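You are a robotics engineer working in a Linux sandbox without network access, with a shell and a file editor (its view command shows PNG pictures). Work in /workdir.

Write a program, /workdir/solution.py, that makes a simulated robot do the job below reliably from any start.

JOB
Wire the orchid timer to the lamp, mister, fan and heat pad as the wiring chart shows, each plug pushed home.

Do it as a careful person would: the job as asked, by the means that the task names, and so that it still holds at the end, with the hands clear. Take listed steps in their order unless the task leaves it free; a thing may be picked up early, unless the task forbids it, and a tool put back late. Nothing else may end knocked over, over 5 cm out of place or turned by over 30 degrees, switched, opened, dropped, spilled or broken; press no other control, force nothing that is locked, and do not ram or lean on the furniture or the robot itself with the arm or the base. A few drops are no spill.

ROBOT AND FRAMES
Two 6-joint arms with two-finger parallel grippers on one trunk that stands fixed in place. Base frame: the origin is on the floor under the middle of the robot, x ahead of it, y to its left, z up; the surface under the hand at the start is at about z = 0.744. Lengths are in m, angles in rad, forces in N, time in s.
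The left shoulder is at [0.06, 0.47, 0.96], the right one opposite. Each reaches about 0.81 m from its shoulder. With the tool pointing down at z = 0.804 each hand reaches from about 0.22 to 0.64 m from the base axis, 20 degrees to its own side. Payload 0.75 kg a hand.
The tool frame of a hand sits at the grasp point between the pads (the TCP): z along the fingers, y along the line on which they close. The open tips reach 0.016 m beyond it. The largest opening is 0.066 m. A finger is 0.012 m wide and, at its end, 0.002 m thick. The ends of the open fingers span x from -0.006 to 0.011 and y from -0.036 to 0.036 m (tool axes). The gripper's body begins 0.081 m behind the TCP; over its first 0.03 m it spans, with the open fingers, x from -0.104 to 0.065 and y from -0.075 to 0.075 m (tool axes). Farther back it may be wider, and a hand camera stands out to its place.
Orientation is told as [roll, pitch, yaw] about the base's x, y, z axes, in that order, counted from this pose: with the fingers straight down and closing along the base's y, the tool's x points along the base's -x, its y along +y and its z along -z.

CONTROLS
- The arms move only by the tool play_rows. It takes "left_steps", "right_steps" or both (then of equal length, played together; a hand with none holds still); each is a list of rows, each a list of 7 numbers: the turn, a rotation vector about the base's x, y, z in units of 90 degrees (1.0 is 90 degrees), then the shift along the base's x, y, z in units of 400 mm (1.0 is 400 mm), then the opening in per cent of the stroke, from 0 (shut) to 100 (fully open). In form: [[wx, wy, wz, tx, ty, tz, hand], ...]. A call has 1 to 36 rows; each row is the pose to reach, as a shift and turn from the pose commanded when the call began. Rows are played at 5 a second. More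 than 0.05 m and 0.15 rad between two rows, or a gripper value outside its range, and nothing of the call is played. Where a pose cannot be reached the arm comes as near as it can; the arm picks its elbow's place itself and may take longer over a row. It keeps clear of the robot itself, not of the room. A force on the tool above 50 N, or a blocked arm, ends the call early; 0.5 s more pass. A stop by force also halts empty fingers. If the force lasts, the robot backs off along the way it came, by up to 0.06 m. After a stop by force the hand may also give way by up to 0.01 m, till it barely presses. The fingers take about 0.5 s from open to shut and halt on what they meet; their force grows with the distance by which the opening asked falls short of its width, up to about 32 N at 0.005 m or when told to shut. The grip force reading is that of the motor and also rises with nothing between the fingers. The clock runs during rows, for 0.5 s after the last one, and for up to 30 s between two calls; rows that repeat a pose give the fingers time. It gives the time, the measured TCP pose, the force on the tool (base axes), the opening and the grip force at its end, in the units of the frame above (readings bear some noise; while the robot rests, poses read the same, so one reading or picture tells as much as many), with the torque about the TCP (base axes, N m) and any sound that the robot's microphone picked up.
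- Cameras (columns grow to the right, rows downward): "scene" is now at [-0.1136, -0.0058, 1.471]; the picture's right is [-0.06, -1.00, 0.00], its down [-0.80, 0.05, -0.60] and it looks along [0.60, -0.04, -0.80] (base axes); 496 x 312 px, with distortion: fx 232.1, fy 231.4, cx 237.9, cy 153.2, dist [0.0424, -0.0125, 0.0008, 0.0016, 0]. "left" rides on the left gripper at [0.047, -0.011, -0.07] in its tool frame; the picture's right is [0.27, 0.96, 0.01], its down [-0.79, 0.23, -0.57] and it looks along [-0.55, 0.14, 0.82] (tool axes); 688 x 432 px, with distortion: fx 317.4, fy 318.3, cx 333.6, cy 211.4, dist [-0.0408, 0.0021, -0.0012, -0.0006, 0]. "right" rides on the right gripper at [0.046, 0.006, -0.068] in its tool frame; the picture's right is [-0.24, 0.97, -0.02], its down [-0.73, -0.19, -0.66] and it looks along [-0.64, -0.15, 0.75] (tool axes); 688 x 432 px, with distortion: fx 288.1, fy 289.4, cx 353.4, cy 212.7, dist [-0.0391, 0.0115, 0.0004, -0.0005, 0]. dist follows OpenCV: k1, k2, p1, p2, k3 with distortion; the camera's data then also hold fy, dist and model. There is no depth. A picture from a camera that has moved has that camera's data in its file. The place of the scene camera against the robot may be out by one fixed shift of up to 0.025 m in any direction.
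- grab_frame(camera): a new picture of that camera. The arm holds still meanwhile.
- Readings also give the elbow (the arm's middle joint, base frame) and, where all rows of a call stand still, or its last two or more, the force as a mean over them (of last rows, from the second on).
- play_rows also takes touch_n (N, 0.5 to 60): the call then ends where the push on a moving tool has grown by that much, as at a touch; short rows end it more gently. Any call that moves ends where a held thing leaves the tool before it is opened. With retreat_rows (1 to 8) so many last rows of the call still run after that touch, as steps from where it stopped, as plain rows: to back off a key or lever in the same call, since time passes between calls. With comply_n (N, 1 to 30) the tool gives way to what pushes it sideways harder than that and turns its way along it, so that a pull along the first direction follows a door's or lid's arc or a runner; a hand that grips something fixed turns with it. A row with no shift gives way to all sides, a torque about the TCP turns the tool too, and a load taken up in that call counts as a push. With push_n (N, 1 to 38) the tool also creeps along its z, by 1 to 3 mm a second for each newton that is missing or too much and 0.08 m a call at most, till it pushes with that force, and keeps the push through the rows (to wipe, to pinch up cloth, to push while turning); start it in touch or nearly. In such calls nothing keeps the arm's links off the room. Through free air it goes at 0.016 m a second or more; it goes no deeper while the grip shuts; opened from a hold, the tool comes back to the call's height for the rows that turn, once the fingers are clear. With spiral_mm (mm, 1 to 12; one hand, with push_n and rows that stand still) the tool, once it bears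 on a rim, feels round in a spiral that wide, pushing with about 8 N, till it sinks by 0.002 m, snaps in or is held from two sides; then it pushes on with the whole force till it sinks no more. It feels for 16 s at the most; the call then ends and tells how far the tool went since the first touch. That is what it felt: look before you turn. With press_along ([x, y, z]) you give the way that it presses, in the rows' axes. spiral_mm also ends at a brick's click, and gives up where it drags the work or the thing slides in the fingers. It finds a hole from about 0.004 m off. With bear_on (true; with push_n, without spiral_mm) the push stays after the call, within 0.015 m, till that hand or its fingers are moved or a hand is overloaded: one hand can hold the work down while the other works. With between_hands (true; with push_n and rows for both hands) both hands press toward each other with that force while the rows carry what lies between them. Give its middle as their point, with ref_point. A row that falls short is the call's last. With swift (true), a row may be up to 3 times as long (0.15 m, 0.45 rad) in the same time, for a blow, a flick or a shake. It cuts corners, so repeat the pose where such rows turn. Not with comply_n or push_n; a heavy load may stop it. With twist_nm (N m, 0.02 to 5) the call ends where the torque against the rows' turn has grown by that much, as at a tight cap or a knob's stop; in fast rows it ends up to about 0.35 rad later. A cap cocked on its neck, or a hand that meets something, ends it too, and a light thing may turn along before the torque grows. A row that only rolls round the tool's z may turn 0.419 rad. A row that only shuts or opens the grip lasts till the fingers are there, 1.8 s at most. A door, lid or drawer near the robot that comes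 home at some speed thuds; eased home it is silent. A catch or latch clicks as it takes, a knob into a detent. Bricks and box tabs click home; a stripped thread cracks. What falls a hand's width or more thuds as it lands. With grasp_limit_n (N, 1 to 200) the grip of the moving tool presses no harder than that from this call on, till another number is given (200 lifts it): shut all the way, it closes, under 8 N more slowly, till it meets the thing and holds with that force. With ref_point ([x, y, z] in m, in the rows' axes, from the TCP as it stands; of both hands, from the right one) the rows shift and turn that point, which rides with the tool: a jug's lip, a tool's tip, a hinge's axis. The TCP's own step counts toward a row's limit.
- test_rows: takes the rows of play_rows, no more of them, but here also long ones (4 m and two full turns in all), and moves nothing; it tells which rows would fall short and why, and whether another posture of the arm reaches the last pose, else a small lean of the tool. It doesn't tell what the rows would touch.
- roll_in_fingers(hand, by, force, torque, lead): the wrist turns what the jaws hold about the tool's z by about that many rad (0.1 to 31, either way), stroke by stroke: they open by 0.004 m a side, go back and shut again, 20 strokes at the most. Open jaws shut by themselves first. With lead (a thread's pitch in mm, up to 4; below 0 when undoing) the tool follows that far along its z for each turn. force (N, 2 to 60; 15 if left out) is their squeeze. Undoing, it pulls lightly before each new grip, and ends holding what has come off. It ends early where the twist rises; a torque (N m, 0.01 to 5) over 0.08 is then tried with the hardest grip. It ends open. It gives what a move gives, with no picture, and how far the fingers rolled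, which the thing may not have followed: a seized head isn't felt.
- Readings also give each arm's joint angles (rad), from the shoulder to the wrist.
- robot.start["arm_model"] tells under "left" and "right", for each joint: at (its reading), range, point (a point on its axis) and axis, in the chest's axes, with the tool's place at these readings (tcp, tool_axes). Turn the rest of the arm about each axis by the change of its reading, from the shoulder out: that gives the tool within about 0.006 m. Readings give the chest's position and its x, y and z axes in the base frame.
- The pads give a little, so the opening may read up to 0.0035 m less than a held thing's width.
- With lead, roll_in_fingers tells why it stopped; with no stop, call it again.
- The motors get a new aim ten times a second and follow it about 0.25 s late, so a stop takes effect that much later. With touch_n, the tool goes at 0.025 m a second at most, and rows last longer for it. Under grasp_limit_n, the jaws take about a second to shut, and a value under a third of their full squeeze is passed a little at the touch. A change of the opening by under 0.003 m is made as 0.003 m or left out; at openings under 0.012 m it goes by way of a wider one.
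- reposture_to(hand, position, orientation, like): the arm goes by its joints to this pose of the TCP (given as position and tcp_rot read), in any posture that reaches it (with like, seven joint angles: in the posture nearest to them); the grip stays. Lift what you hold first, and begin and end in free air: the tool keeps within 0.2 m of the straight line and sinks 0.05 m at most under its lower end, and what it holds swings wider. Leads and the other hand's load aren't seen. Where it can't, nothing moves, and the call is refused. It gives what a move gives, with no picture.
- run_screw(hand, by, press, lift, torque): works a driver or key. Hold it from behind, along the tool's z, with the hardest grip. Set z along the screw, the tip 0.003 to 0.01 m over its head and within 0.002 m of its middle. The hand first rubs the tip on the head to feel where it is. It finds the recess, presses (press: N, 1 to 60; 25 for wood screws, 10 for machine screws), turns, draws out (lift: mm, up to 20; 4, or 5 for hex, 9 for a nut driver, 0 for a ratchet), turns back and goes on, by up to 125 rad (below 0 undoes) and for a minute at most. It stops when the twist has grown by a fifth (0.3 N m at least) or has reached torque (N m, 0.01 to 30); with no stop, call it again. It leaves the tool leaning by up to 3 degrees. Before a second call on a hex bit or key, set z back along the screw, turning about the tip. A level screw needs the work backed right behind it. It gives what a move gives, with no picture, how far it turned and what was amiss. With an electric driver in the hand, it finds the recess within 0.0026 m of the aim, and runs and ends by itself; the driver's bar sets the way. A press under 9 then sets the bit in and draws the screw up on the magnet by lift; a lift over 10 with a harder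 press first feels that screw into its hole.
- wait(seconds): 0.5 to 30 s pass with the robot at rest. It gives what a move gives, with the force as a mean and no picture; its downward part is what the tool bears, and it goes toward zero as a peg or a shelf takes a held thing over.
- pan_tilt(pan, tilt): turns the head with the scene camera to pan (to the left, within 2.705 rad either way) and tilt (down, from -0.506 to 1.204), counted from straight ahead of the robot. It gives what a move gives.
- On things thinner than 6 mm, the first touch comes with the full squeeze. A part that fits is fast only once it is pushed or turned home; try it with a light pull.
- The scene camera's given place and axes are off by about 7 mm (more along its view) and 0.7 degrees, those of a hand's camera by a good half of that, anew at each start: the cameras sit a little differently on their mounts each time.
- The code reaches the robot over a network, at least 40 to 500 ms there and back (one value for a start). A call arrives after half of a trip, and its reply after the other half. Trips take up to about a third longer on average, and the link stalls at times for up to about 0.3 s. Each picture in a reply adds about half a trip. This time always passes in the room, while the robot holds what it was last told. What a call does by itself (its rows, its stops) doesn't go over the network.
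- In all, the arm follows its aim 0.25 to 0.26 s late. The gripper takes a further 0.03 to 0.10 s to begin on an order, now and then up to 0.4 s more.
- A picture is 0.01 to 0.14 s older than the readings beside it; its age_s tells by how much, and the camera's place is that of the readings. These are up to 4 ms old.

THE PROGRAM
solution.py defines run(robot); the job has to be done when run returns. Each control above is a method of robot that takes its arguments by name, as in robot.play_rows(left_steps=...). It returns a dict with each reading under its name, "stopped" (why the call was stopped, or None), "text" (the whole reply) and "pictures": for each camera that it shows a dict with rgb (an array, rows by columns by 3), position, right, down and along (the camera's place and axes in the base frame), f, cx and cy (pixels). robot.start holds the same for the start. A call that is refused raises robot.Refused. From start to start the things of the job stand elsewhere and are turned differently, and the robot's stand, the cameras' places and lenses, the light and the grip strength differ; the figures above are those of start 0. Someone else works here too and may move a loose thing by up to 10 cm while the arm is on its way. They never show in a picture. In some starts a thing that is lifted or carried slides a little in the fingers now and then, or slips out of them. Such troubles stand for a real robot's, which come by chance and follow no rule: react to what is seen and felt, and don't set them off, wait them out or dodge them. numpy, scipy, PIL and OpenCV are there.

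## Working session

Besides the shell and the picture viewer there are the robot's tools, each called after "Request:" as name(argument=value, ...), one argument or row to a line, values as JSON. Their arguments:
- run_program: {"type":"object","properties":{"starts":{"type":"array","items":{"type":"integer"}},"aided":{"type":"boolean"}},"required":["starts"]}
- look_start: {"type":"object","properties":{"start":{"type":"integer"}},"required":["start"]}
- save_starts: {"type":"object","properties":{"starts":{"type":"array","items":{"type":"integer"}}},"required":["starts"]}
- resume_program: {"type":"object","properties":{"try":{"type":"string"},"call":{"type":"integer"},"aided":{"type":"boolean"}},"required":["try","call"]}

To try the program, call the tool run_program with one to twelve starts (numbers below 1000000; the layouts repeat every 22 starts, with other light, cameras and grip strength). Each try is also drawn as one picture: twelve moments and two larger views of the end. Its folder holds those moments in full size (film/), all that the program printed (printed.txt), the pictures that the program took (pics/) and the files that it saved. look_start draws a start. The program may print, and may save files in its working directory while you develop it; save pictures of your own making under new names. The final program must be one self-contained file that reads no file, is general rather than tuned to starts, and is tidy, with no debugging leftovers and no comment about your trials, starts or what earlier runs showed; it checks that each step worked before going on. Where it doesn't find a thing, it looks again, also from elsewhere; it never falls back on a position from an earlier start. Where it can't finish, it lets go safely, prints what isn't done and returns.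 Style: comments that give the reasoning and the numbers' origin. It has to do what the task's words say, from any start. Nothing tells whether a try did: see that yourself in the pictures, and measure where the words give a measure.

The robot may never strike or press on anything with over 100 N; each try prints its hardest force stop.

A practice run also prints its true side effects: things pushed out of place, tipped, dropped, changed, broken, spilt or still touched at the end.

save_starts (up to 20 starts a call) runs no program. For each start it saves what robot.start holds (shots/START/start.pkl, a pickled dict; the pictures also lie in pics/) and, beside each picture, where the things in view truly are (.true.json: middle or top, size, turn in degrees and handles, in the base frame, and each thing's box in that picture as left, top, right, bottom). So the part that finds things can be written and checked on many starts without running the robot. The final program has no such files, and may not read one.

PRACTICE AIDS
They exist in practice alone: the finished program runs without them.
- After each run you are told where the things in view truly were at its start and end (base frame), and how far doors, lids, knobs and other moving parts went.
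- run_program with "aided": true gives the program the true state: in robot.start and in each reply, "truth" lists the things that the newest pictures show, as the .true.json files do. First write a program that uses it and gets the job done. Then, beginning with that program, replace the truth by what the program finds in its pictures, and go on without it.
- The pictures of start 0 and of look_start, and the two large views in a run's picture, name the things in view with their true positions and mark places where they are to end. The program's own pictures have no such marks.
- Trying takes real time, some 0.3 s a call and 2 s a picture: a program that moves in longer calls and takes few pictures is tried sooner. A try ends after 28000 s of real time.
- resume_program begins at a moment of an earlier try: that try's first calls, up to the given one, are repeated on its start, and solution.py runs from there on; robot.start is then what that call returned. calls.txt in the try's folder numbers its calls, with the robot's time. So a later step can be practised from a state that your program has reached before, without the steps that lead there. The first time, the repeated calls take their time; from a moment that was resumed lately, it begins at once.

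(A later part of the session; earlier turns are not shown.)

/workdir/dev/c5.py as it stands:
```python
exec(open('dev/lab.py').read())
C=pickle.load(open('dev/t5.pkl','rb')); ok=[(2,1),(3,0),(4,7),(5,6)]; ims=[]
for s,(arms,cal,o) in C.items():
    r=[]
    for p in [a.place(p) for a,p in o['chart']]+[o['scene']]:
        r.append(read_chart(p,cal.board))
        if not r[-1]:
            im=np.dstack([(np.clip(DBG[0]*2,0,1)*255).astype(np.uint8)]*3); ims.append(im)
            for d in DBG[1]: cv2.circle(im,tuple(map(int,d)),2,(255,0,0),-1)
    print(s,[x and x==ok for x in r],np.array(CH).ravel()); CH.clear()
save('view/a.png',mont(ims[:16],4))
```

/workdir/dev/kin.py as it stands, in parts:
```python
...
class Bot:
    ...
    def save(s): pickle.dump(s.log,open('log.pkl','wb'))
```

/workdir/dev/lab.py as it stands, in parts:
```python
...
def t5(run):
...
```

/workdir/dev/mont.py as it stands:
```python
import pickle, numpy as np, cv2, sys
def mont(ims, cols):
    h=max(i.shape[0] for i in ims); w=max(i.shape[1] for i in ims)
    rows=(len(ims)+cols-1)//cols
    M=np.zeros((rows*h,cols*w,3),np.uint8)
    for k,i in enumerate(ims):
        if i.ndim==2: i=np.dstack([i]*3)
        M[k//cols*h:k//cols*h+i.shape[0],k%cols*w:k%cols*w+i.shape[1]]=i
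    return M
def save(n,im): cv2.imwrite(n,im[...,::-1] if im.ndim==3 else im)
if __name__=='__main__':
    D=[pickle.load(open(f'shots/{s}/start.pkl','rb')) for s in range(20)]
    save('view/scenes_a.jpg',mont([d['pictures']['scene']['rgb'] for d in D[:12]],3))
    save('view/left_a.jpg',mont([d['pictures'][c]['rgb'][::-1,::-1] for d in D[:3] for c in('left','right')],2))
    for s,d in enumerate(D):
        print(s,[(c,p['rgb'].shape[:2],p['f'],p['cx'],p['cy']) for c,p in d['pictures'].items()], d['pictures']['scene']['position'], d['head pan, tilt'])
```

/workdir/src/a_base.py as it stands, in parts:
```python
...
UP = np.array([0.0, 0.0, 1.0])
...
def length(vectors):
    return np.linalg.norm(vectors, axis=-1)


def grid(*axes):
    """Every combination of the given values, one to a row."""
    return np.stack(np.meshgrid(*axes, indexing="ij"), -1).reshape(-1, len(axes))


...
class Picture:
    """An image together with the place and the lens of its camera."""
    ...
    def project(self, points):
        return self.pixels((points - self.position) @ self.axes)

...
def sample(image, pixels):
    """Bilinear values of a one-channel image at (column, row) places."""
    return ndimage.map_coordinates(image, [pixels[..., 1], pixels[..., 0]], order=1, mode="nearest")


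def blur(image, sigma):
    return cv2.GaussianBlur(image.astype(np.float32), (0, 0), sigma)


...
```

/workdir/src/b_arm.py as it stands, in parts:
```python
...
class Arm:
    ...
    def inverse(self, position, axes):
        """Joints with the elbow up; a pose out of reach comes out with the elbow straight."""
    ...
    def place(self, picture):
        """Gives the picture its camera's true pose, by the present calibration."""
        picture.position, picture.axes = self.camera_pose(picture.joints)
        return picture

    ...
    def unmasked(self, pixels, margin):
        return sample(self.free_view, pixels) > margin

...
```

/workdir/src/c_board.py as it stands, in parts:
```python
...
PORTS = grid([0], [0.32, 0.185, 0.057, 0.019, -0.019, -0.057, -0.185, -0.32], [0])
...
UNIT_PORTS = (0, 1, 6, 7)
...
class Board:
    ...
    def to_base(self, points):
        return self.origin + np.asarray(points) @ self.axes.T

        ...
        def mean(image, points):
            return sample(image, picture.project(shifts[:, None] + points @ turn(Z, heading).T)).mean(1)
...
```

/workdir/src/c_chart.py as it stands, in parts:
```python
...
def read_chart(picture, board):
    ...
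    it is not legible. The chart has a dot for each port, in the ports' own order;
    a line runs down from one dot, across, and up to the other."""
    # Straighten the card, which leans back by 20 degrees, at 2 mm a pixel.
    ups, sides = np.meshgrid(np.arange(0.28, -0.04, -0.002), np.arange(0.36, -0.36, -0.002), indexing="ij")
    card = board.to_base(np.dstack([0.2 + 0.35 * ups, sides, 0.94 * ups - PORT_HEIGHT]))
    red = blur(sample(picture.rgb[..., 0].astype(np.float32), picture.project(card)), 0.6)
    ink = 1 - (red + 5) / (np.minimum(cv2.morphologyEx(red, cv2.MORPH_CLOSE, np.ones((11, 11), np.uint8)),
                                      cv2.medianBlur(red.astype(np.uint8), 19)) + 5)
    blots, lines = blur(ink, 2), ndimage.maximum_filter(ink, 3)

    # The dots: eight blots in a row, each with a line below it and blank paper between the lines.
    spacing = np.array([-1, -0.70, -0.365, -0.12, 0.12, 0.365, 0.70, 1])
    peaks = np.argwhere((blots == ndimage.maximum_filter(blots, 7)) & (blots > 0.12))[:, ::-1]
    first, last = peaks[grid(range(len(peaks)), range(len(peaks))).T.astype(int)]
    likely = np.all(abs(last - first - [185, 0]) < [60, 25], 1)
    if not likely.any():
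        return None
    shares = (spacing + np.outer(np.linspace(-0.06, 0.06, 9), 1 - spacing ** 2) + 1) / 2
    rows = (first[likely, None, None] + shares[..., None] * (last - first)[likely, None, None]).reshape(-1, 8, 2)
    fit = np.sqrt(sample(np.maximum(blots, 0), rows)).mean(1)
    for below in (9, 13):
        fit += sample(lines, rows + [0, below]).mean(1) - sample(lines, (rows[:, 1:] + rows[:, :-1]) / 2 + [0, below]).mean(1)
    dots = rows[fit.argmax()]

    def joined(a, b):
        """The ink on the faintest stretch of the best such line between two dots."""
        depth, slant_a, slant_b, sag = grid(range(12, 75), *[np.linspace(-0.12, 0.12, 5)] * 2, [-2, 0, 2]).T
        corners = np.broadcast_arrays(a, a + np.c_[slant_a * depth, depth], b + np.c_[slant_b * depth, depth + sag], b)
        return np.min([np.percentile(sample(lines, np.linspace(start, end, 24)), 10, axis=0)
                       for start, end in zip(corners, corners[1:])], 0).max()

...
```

View /workdir/view/a.png

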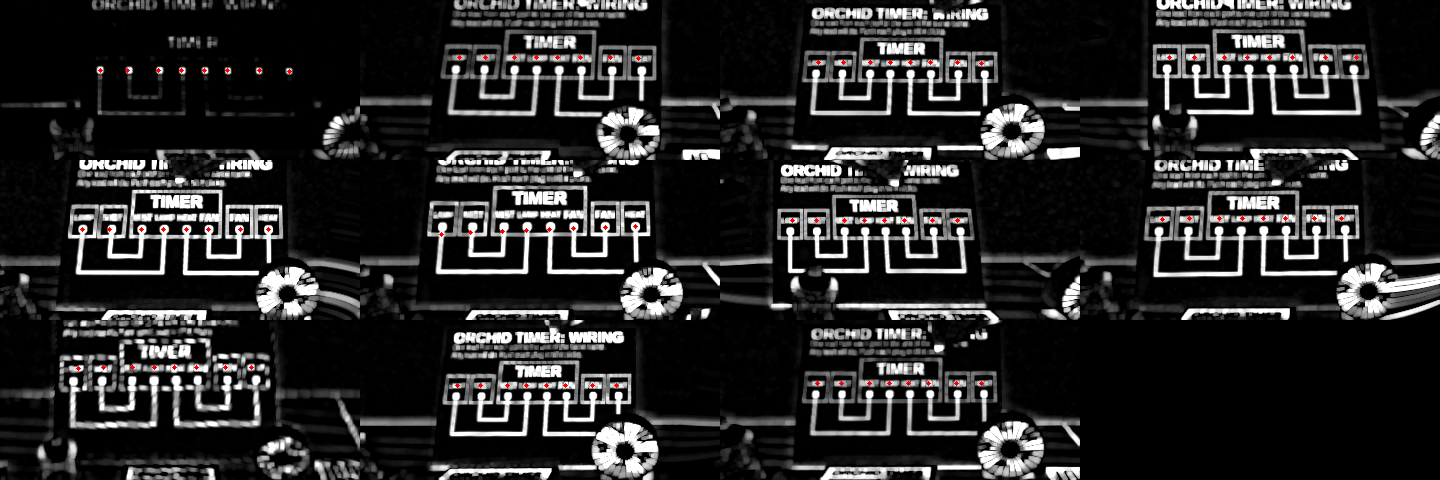

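```bash
cd /workdir && python3 - <<'E'
s=open('src/c_chart.py').read()
a=s.index("    for below in (9, 13)"); b=s.index("    dots = rows[fit")
s=s[:a]+'''    between = np.hstack([rows[:, :-1] + share * np.diff(rows, axis=1) for share in (0.3, 0.7)])
    fit += np.mean([np.minimum(sample(lines, rows + [0, below]), 0.3) for below in (9, 15)], (0, 2))
    fit -= np.max([sample(lines, between + [0, below]) for below in (6, 9, 12, 15)], 0).mean(1)
'''+s[b:]
s=s.replace("range(12, 75)","range(17, 75)")
open('src/c_chart.py','w').write(s)
E
python3 dev/c5.py
```

```text
1 [True, True, True] [0.29 0.13 0.3  0.13 0.23 0.1 ]
8 [None, None, True] [-0.    0.    0.05  0.07  0.21  0.05]
9 [None, None, True] [-0.    0.02  0.07  0.08  0.19  0.09]
10 [True, True, True] [0.34 0.08 0.32 0.13 0.26 0.06]
13 [None, None, True] [0.13 0.1  0.1  0.13 0.22 0.08]
14 [True, None, True] [0.31 0.1  0.   0.1  0.24 0.05]
18 [True, True, True] [0.15 0.08 0.25 0.14 0.24 0.11]
2 [True, True, True] [0.3  0.05 0.29 0.11 0.29 0.08]
21 [True, None, True] [0.43 0.1  0.   0.08 0.29 0.09]
3 [None, None, True] [-0.    0.02  0.    0.05  0.24  0.09]
4 [True, True, True] [0.35 0.08 0.27 0.06 0.24 0.09]
5 [True, None, True] [0.27 0.09 0.   0.08 0.19 0.07]
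6 [True, True, True] [0.3  0.11 0.31 0.13 0.15 0.07]
```

```bash
cd /workdir && sed -i 's/if not r\[-1\]:/if 1:/; s/ims\[:16\]/ims[:12]/' dev/c5.py && python3 dev/c5.py >/dev/null
```

```text
(no output)
```

View /workdir/view/a.png

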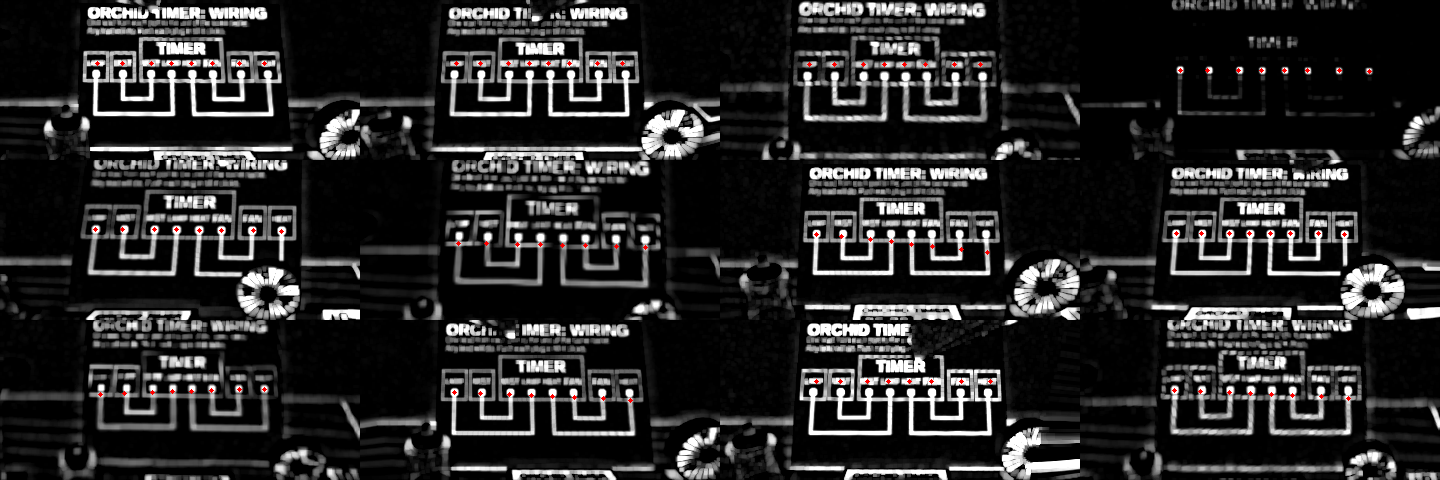

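```bash
cd /workdir && python3 - <<'E'
s=open('src/c_chart.py').read()
s=s.replace("blur(ink, 2), nd","blur(ndimage.minimum_filter(ink, 3), 1), nd").replace("np.sqrt(sample(np.maximum(blots, 0), rows)).mean(1)","2 * sample(blots, rows).mean(1)").replace("in (9, 15)]","in (12, 18)]").replace("(6, 9, 12, 15)","(13, 16, 19)").replace("(blots > 0.12)","(blots > 0.1)")
open('src/c_chart.py','w').write(s)
E
python3 dev/c5.py
```

```text
1 [True, True, True] [0.4  0.12 0.37 0.07 0.26 0.08]
8 [None, None, True] [-0.    0.    0.04  0.06  0.21  0.04]
9 [True, None, True] [0.39 0.09 0.07 0.08 0.19 0.08]
10 [True, True, True] [0.34 0.09 0.48 0.09 0.26 0.07]
13 [True, None, True] [0.16 0.05 0.02 0.05 0.25 0.08]
14 [True, None, True] [0.48 0.09 0.02 0.09 0.24 0.06]
18 [True, True, True] [0.16 0.04 0.42 0.09 0.24 0.1 ]
2 [True, True, True] [0.3  0.08 0.38 0.1  0.3  0.09]
21 [True, None, True] [0.43 0.08 0.01 0.12 0.29 0.09]
3 [True, None, True] [0.38 0.1  0.01 0.12 0.24 0.08]
4 [True, True, True] [0.35 0.08 0.27 0.06 0.25 0.09]
5 [True, None, True] [0.27 0.09 0.   0.08 0.2  0.07]
6 [True, True, True] [0.47 0.11 0.43 0.09 0.15 0.08]
```

```bash
cd /workdir && sed -i '/DBG\[:\] = /d; /CH.append/d; /^CH, DBG/d' src/c_chart.py
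wc -l src/*.py && python3 - <<'E'
import cv2,numpy as np
I=[cv2.resize(cv2.imread('runs/008_start0/pics/%s.png'%n)[y:y+200,250:450],None,fx=2,fy=2,interpolation=cv2.INTER_CUBIC) for n,y in (('016_right',30),('024_right',30),('049_right',30),('054_right',0),('207_left',90),('213_left',90),('234_left',90),('238_left',30))]
cv2.imwrite('view/a.png',np.vstack([np.hstack(I[:4]),np.hstack(I[4:])]))
E
```

```text
  119 src/a_base.py
  230 src/b_arm.py
  202 src/c_board.py
   56 src/c_chart.py
  252 src/d_leads.py
  859 total
```

View /workdir/view/a.png

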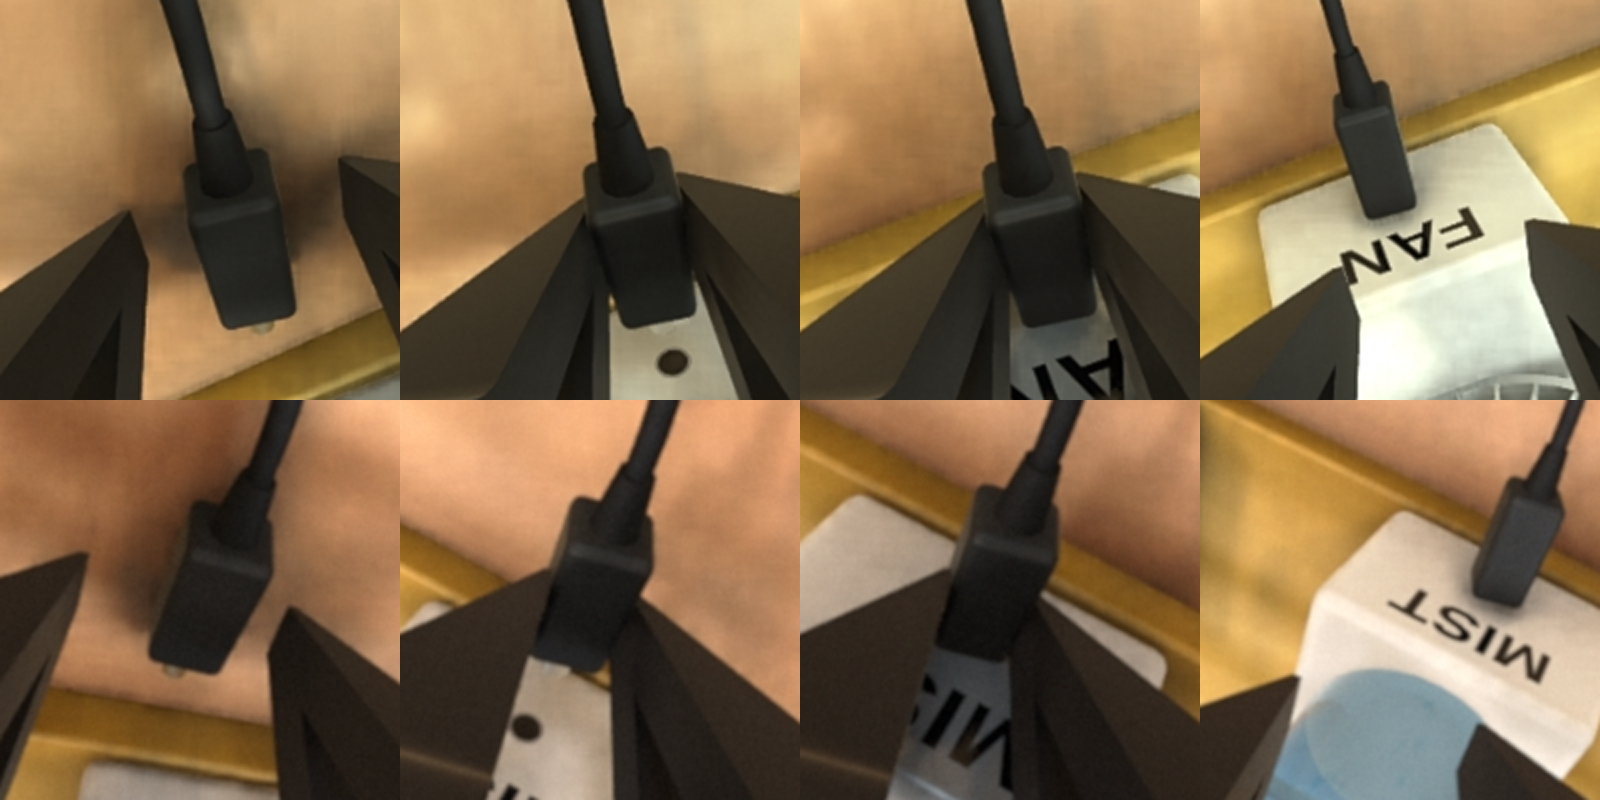

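```bash
cd /workdir && cat >> src/c_board.py <<'E'

def board_solids(board):
    """Points, 5 mm apart, on those sides of the board and its units that a hand may meet."""
    def span(low, high):
        return np.linspace(low, high, int((high - low) / 0.005) + 2)

    def disc(radius):
        points = grid(span(-radius, radius), span(-radius, radius), [0])
        return points[length(points) <= radius]

    parts = [grid([-0.012], span(-0.37, 0.37), [-0.028, -0.019])]
    for middle, half in [(0, 0.083)] + [(side, 0.036) for side in PORTS[UNIT_PORTS, Y]]:
        parts.append(grid([0], span(middle - half, middle + half), [-0.01, 0.01, 0.032]))
    parts += [grid([0.05], [0.32], span(0.03, 0.22)), disc(0.045) + [0.05, 0.28, 0.21],  # the lamp's stem and head
              disc(0.03) + [0.04, 0.185, 0.105], disc(0.008) + [0.04, 0.185, 0.125],  # the mister's lid and nozzle
              disc(0.045)[:, ::-1] + [0.04, -0.185, 0.075]]  # the fan
    return board.to_base(np.vstack(parts))

E
cat > dev/c6.py <<'E'
exec(open('dev/lab.py').read())
C=pickle.load(open('dev/t5.pkl','rb')); ims=[]
for s in(5,13):
  arms,cal,o=C[s]; b=cal.board; P=board_solids(b); V=[(a,p) for a in arms for p in o['cal'][a.name]]+o['survey']+o['chart']
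  for a in arms:
      p=a.lens; ax=p.axes@a.mount_axes.T; q=Picture.__new__(Picture); q.__dict__=dict(p.__dict__); q.joints=a.inverse(p.position-ax@a.mount_position,ax); V.append((a,q))
  for c,r in(([.05,.31,.12],.12),([.04,.185,.05],.085),([.04,-.185,.05],.085)):
    c=b.to_base(c); ok=[a.place(p) for a,p in V if a.unmasked(a.place(p).project(c+np.outer([0,.6],UP)*r),3).all()]
    ok.sort(key=lambda p:(p.position-c)[2]/length(p.position-c))
    for p in ok[:1]+ok[-1:]:
        u=p.project(c); k=150/(r*p.focal[0]/((c-p.position)@p.axes[:,2])); M=np.array([[-k,0,160+k*u[0]],[0,-k,160+k*u[1]]]); im=cv2.warpAffine(p.rgb,M,(320,320),flags=cv2.INTER_CUBIC)
        for v in (p.project(P)*-k+M[:,2]).round().astype(int):
            if 0<=v.min() and v.max()<320: im[v[1],v[0]]=(255,0,0)
        ims.append(im)
save('view/a.png',mont(ims,5))
E
python3 dev/c6.py
```

```text
(no output)
```

View /workdir/view/a.png

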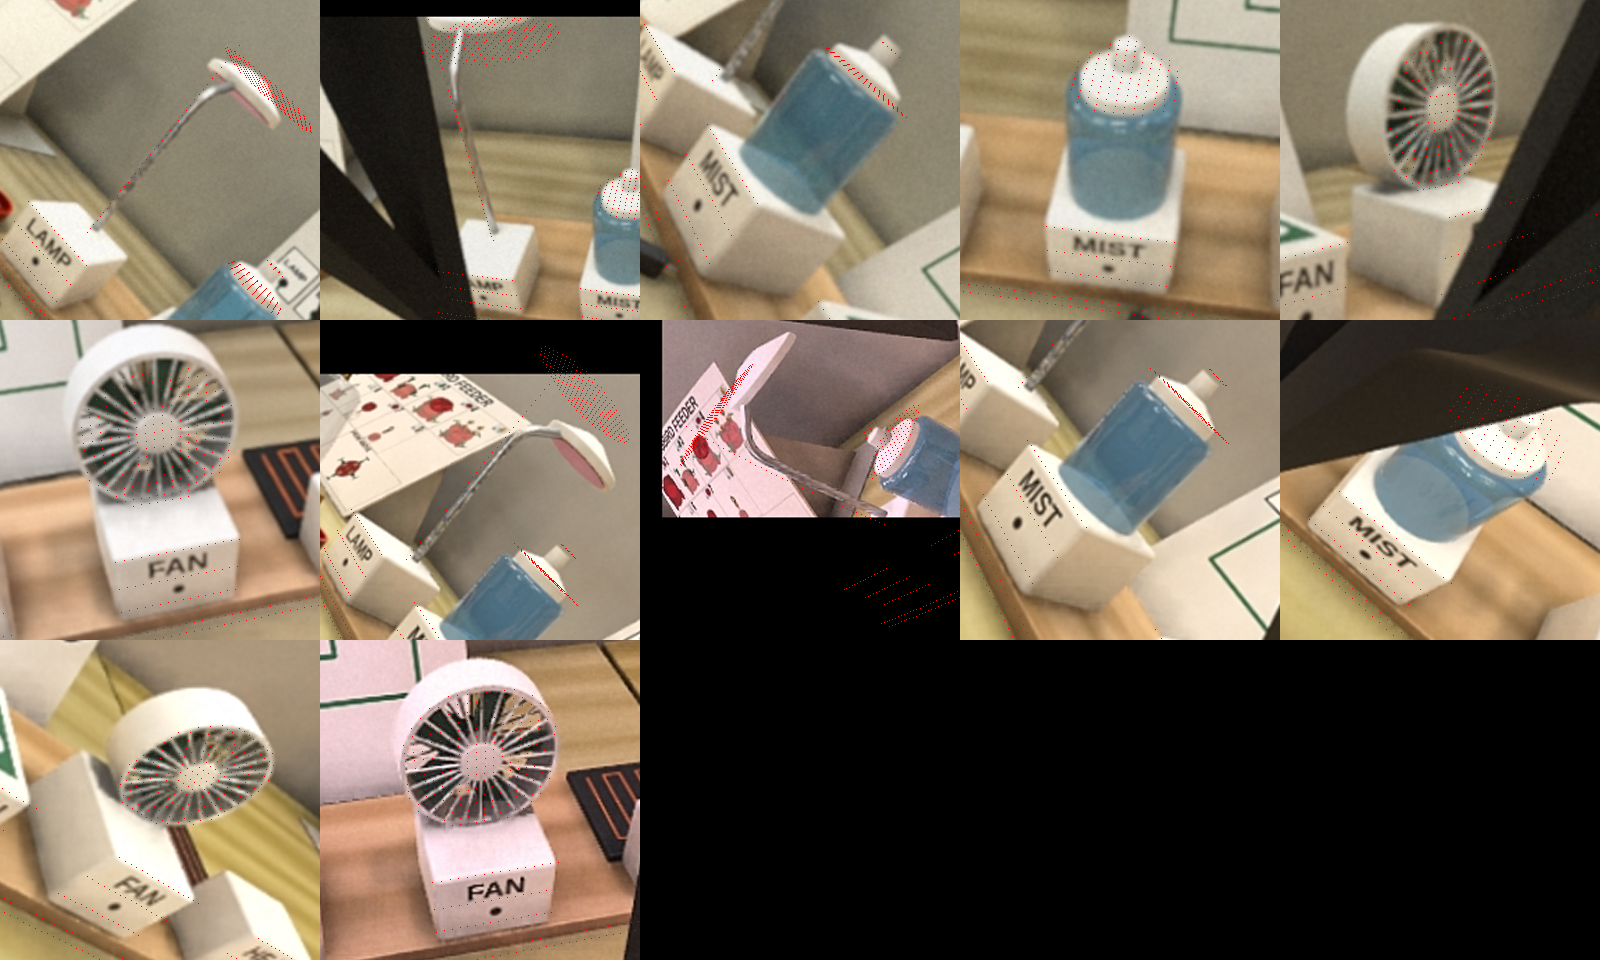

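```bash
cd /workdir && ls && wc -l src/*.py && cat src/a_base.py src/b_arm.py
```

```text
dev
pics
runs
shots
solution.py
src
start0
view
  119 src/a_base.py
  230 src/b_arm.py
  220 src/c_board.py
   56 src/c_chart.py
  252 src/d_leads.py
  877 total
"""Wires the orchid timer to its four units, as the wiring chart shows.

Lengths are in m, angles in rad and forces in N. The sizes of the board, the
plugs and the fingers are nominal ones, measured in calibrated pictures; where
things are is always taken from the cameras.
"""
import itertools

import cv2
import numpy as np
from scipy import ndimage, optimize, sparse
from scipy.sparse import csgraph
from scipy.spatial import cKDTree
from scipy.spatial.transform import Rotation

DEG = np.pi / 180
X, Y, Z = range(3)
UP = np.array([0.0, 0.0, 1.0])


class Trouble(Exception):
    """A step that could not be done; the text says why."""


# ---------------------------------------------------------------- geometry

TOOL_DOWN = np.diag([-1.0, 1.0, -1.0])  # the tool's axes at roll = pitch = yaw = 0


def turn(axis, angle):
    """Rotation matrices about one of the axes X, Y and Z, one for each angle."""
    i, j = (axis + 1) % 3, (axis + 2) % 3
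    matrix = np.zeros(np.shape(angle) + (3, 3))
    matrix[..., axis, axis] = 1
    matrix[..., i, i] = matrix[..., j, j] = np.cos(angle)
    matrix[..., j, i], matrix[..., i, j] = np.sin(angle), -np.sin(angle)
    return matrix


def apply(axes, local):
    """Vectors given in these axes, expressed in the frame that the axes are given in."""
    return np.einsum("...ij,...j->...i", axes, local)


def unapply(axes, vectors):
    return np.einsum("...ij,...i->...j", axes, vectors)


def wrap(angle):
    return (angle + np.pi) % (2 * np.pi) - np.pi


def length(vectors):
    return np.linalg.norm(vectors, axis=-1)


def grid(*axes):
    """Every combination of the given values, one to a row."""
    return np.stack(np.meshgrid(*axes, indexing="ij"), -1).reshape(-1, len(axes))


def hand_axes(heading, tilt=0.0, lean=0.0):
    """Tool axes with the fingers closing across the heading. With tilt the
    fingers point forward, with lean the wrist stands to their left."""
    return turn(Z, heading) @ turn(X, -lean) @ turn(Y, -tilt) @ TOOL_DOWN


class Picture:
    """An image together with the place and the lens of its camera."""

    def __init__(self, data):
        self.rgb = np.ascontiguousarray(data["rgb"], np.uint8)
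        # The brightest channel: low for black things, but not for coloured ones.
        self.value = self.rgb.max(2).astype(np.float32)
        self.position = np.array(data["position"], float)
        self.axes = np.array([data["right"], data["down"], data["along"]], float).T
        self.focal = np.array([data["f"], data.get("fy", data["f"])], float)
        self.centre = np.array([data["cx"], data["cy"]], float)
        self.dist = np.array(data.get("dist", np.zeros(5)), float)
        self.size = np.array(self.value.shape[::-1])
        self.joints = None  # of the arm that carries the camera, as read

    def pixels(self, local):
        """Pixels of points in the camera's axes. Points behind the camera or
        far off its axis, where the lens model folds back, land outside."""
        flat = np.clip(local[..., :2] / np.maximum(local[..., 2:], 1e-4), -1.9, 1.9)
        x, y = flat[..., 0], flat[..., 1]
        k1, k2, p1, p2, _ = self.dist
        r2 = np.minimum(x * x + y * y, 3.5)
        radial = 1 + k1 * r2 + k2 * r2 * r2
        return self.centre + self.focal * np.stack(
            [x * radial + 2 * p1 * x * y + p2 * (r2 + 2 * x * x),
             y * radial + 2 * p2 * x * y + p1 * (r2 + 2 * y * y)], -1)

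    def project(self, points):
        return self.pixels((points - self.position) @ self.axes)

    def inside(self, pixels, margin=0):
        return np.all((pixels >= margin) & (pixels <= self.size - 1 - margin), -1)


def sample(image, pixels):
    """Bilinear values of a one-channel image at (column, row) places."""
    return ndimage.map_coordinates(image, [pixels[..., 1], pixels[..., 0]], order=1, mode="nearest")


def blur(image, sigma):
    return cv2.GaussianBlur(image.astype(np.float32), (0, 0), sigma)


def find_edges(image, pixels, normals, reach):
    """Where the image goes from dark to bright along each normal, within reach
    pixels, and by how much it brightens there."""
    steps = np.arange(-reach, reach + 0.1, 0.25)
    profiles = sample(image, pixels[:, None] + normals[:, None] * steps[:, None])
    weight = np.maximum(np.diff(profiles), 0) ** 3 + 1e-9
    offsets = weight @ (steps[1:] - 0.125) / weight.sum(1)
    return pixels + normals * offsets[:, None], profiles[:, -1] - profiles[:, 0]


# ---------------------------------------------------------------- the arms

# Link lengths, and the crank of the upper arm, as the robot's arm model gives them.
UPPER_ARM, FOREARM, HAND, CRANK = 0.3059, 0.300, 0.1997, 0.196
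FULL_OPENING = 0.066
# The box round the gripper's body that the task gives, and the open finger tips.
HAND_CORNERS = np.vstack([grid([-0.104, 0.065], [-0.075, 0.075], [-0.081, -0.111]),
                          grid([0], [-0.036, 0.036], [0.016])])
# How far each joint's aim must lead it to overcome its friction, and its
# stiffness in N m / rad: both from the way the readings trail the commands.
FRICTION = np.array([0.003, 0.014, 0.0055, 0.0015, 0.002, 0.002])
STIFFNESS = np.array([80.0, 290.0, 260.0, 90.0, 135.0, 30.0])


def comfortable(joints):
    """Within the joints' ranges, and well away from a straight elbow and a
    straight wrist, where the arm no longer follows its rows."""
    return np.all((joints > [-0.9, -1.0, 0.7, -2.0, 0.27, -2.9]) & (joints < [1.9, 1.15, 2.85, 2.0, 2.1, 2.9]), -1)


def finger_outline(opening, reach):
    """For each finger, four points of the tool frame along which the hand's
    camera sees its outline: down the outer edge, across the tip, and up the front edge."""
    back, front = np.array([0.0087, opening / 2, 0.0153]), np.array([-0.0011, opening / 2, 0.0154])
    outer = back + [0, 0.0024, 0]
    finger = np.array([outer + reach * np.array([0.203, 0.428, -1]), outer, back,
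                       front, front + reach * np.array([-0.352, 0.095, -1])])
    return np.array([finger, finger * [1, -1, 1]])


class Arm:
    """One arm with its gripper and camera. Joints are as read; poses are true
    ones, that is, corrected by the calibration."""

    def __init__(self, robot, name):
        self.robot, self.name = robot, name
        self.side = 1 if name == "left" else -1
        self.shoulder = np.array([0.06, 0.47 * self.side, 0.96])
        self.errors = np.zeros(12)  # six joint offsets, the camera's shift and its turn
        self.camera_shift = np.zeros(3)
        self.sag = np.array([0, -0.012, -0.014, 0, 0, 0])  # the aim's lead that bears the arm's weight
        self.friction = FRICTION.copy()
        self.take(robot.start)
        self.aim = self.joints
        self.opening = self.width
        self.lens = Picture(robot.start["pictures"][name])
        position, axes = self.forward(self.joints)
        self.mount_position = (self.lens.position - position) @ axes
        self.mount_axes = axes.T @ self.lens.axes
        self.mask_fingers()

    # Kinematics: these take single postures or whole arrays of them.

    def forward(self, joints):
        q = np.moveaxis(joints, -1, 0)
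        waist = turn(Z, -self.side * q[0])
        upper, fore = waist @ turn(Y, q[1] + CRANK), waist @ turn(Y, q[1] + q[2])
        axes = fore @ turn(Z, -self.side * q[3]) @ turn(Y, q[4]) @ turn(Z, -self.side * q[5])
        return self.shoulder + UPPER_ARM * upper[..., Z] + FOREARM * fore[..., Z] + HAND * axes[..., Z], axes

    def inverse(self, position, axes):
        """Joints with the elbow up; a pose out of reach comes out with the elbow straight."""
        x, y, z = np.moveaxis(position - HAND * axes[..., Z] - self.shoulder, -1, 0)
        span = np.clip(np.sqrt(x * x + y * y + z * z), 0.05, UPPER_ARM + FOREARM - 1e-6)
        waist, slope = np.arctan2(y, x), np.arctan2(np.hypot(x, y), z)
        upper = slope - np.arccos((UPPER_ARM ** 2 + span ** 2 - FOREARM ** 2) / (2 * UPPER_ARM * span))
        fore = slope + np.arccos((FOREARM ** 2 + span ** 2 - UPPER_ARM ** 2) / (2 * FOREARM * span))
        wrist = turn(Y, -fore) @ turn(Z, -waist) @ axes
        return np.stack([-self.side * waist, upper - CRANK, fore - upper + CRANK,
                         -self.side * np.arctan2(wrist[..., Y, Z], wrist[..., X, Z]),
                         np.arctan2(length(wrist[..., :2, Z]), wrist[..., Z, Z]),
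                         -self.side * np.arctan2(wrist[..., Z, Y], -wrist[..., Z, X])], -1)

    def joints_for(self, position, axes):
        return self.inverse(position, axes) - self.errors[:6]

    def pose(self, joints=None):
        return self.forward((self.joints if joints is None else joints) + self.errors[:6])

    def point(self, local, joints=None):
        """Where a point of the tool frame is."""
        position, axes = self.pose(joints)
        return position + apply(axes, local)

    # The camera.

    def camera_pose(self, joints, errors=None):
        errors = self.errors if errors is None else errors
        position, axes = self.forward(joints + errors[:6])
        # The turn is about the finger tips, so it leaves them in place in the picture.
        tips, slant = np.array([0.004, 0, 0.010]), Rotation.from_rotvec(errors[9:]).as_matrix()
        mount = tips + slant @ (self.mount_position + errors[6:9] - tips)
        return position + axes @ mount, axes @ slant @ self.mount_axes

    def would_see(self, joints, points, errors=None):
        position, axes = self.camera_pose(joints, errors)
        return self.lens.pixels(unapply(axes, points - position))

    def tool_pixels(self, local):
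        """Where points of the tool frame show in the hand's pictures."""
        return self.lens.pixels((local - self.mount_position - self.camera_shift) @ self.mount_axes)

    def place(self, picture):
        """Gives the picture its camera's true pose, by the present calibration."""
        picture.position, picture.axes = self.camera_pose(picture.joints)
        return picture

    def look(self):
        picture = Picture(self.robot.grab_frame(camera=self.name)["pictures"][self.name])
        axes = picture.axes @ self.mount_axes.T
        picture.joints = self.inverse(picture.position - axes @ self.mount_position, axes)
        picture.call = LOG[0]  #DEV
        return self.place(picture)

    def mask_fingers(self):
        """Notes for each pixel how far it is from the open fingers and the picture's rim."""
        free = np.zeros(self.lens.value.shape, np.uint8)
        free[1:-1, 1:-1] = 1
        for sign, *outlines in zip((1, -1), *(finger_outline(FULL_OPENING, reach) for reach in (0.03, 0.06, 0.08))):
            pixels = self.tool_pixels(np.vstack(outlines + [[0, 0.07 * sign, -0.075]]))
            cv2.fillConvexPoly(free, cv2.convexHull(pixels.astype(np.int32)), 0)
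        self.free_view = cv2.distanceTransform(free, cv2.DIST_L2, 5)

    def unmasked(self, pixels, margin):
        return sample(self.free_view, pixels) > margin

    def find_fingers(self, pictures):
        """Measures the camera's shift on its bracket by the outline of the open
        fingers, the only thing that stays sharp in the mean of different views."""
        image = blur(np.mean([picture.value for picture in pictures], 0), 0.7)
        self.camera_shift = np.zeros(3)
        outline = finger_outline(FULL_OPENING, 0.03)
        starts, ends = outline[:, (0, 2, 3), None], outline[:, (1, 3, 4), None]
        points = starts + np.linspace(0.15, 0.85, 10)[:, None] * (ends - starts)
        along = self.tool_pixels(points + 0.01 * (ends - starts)) - self.tool_pixels(points)
        along[1] *= -1
        normals = (along[..., ::-1] * [-1, 1] / length(along)[..., None]).reshape(-1, 2)
        points = points.reshape(-1, 3)
        across = np.arange(-0.009, 0.0091, 0.0008)
        shifts = grid(across, across, np.arange(-0.012, 0.0121, 0.003)) @ self.mount_axes.T
        pixels = self.tool_pixels(points - shifts[:, None])
        contrast = np.log((sample(image, pixels + 3 * normals) + 10) / (sample(image, pixels - 3 * normals) + 10))
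        fit = np.r_[1000 * shifts[np.minimum(contrast, 0.8).mean(1).argmax()], 0]
        for _ in range(3):
            edges = find_edges(image, self.tool_pixels(points - fit[:3] / 1000), normals, 4)[0]
            # The fourth unknown is how many pixels glare eats off every dark edge.
            fit = optimize.least_squares(
                lambda f: ((self.tool_pixels(points - f[:3] / 1000) - edges) * normals).sum(1) - f[3],
                fit, loss="cauchy", f_scale=0.5).x
        self.camera_shift = fit[:3] / 1000
        self.glare = fit[3]
        self.mask_fingers()
        # The leads catch more light than the fingers do.
        self.black = 1.5 * np.median(pictures[0].rgb[self.free_view == 0], 0)

    def darkness(self, picture, distance):
        """For each pixel, how far it is from the colour of its surroundings toward
        black: 0 on the table, 1 on a lead. Patches over 5 cm wide count as surroundings."""
        span = int(0.025 * picture.focal[0] / distance) * 2 + 1
        ground = cv2.morphologyEx(blur(picture.rgb, 1), cv2.MORPH_CLOSE, np.ones((span, span), np.uint8))
        depth = np.maximum(ground - self.black, 0)
        return ((ground - picture.rgb) * depth).sum(2) / ((depth * depth).sum(2) + 500)

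    # Motion.

    def take(self, reply):
        axes = Rotation.from_euler("xyz", reply[self.name + "_tcp_rot"]).as_matrix() @ TOOL_DOWN
        self.joints = self.inverse(np.array(reply[self.name + "_position"]), axes)
        self.force = np.array(reply[self.name + "_ft_force"])
        self.width = reply[self.name + "_width"]

    def play(self, aims):
        """Plays joint aims as rows, and returns the reply."""
        position, axes = self.forward(self.aim)
        positions, all_axes = self.forward(np.array(aims))
        rows = np.c_[Rotation.from_matrix(all_axes @ axes.T).as_rotvec() / (np.pi / 2), (positions - position) / 0.4,
                     np.full(len(aims), min(100.0, 100 * self.opening / FULL_OPENING))]
        reply = self.robot.play_rows(**{self.name + "_steps": rows.tolist()})
        self.take(reply)
        self.aim = self.joints if reply["stopped"] else aims[-1]
        return reply

    def anchor(self):
        """Rows count from the commanded pose, which is unknown at the start and
        after a stop. A posture call sets it to a known one."""
        self.aim = self.joints + self.sag
        position, axes = self.forward(self.aim)
        self.take(self.robot.reposture_to(
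            hand=self.name, position=position.tolist(), like=np.insert(self.aim, 2, 0).tolist(),
            orientation=Rotation.from_matrix(axes @ TOOL_DOWN).as_euler("xyz").tolist()))

    def path(self, goal, speed):
        """Joints for each row of an eased move. The tool goes straight and turns as
        it would if the joints moved evenly, which keeps the wrist from straightening."""
        start, end = self.forward(self.joints)[0], self.forward(goal)[0]
        for count in itertools.count(2):
            share = np.linspace(0, 1, count + 1)[:, None]
            share = share * share * (3 - 2 * share)
            even = self.joints + share * (goal - self.joints)
            straight = self.inverse(start + share * (end - start), self.forward(even)[1])
            path = straight if np.all(comfortable(straight) >= comfortable(even)) else even
            positions, axes = self.forward(path)
            turns = Rotation.from_matrix(axes[1:] @ axes[:-1].transpose(0, 2, 1)).magnitude()
            if length(np.diff(positions, axis=0)).max() < 0.2 * speed and turns.max() < 0.12 and abs(np.diff(path, axis=0)).max() < 0.2:
                return path

    def go(self, goal, speed=0.16):
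        """Moves to these joints. Each aim leads its joint by the sag, and by the
        friction in the direction in which that joint is moving."""
        path = self.path(goal, speed)
        sense, aims = np.zeros(6), []
        for before, joints in zip(path, path[1:]):
            sense = np.clip(sense + (joints - before) / 0.0015, -1, 1)
            aims.append(joints + self.sag + sense * self.friction)
        for first in range(0, len(aims), 36):
            reply = self.play(aims[first:first + 36])
            if reply["stopped"]:
                raise Trouble(f"the {self.name} arm was stopped: {reply['stopped']}")
        MOVES.append((self.name, path[0], goal, sense, self.aim, self.joints, len(aims), path[-1] - path[max(0, len(path) - 5)]))  #DEV

    def move(self, position, axes, speed=0.16):
        self.go(self.joints_for(position, axes), speed)

    def park(self):
        """High up at the arm's own side, out of the other arm's way and of the scene camera's view."""
        self.move(np.array([0.26, 0.44 * self.side, 1.07]), hand_axes(0.0))


MOVES = []  #DEV
```

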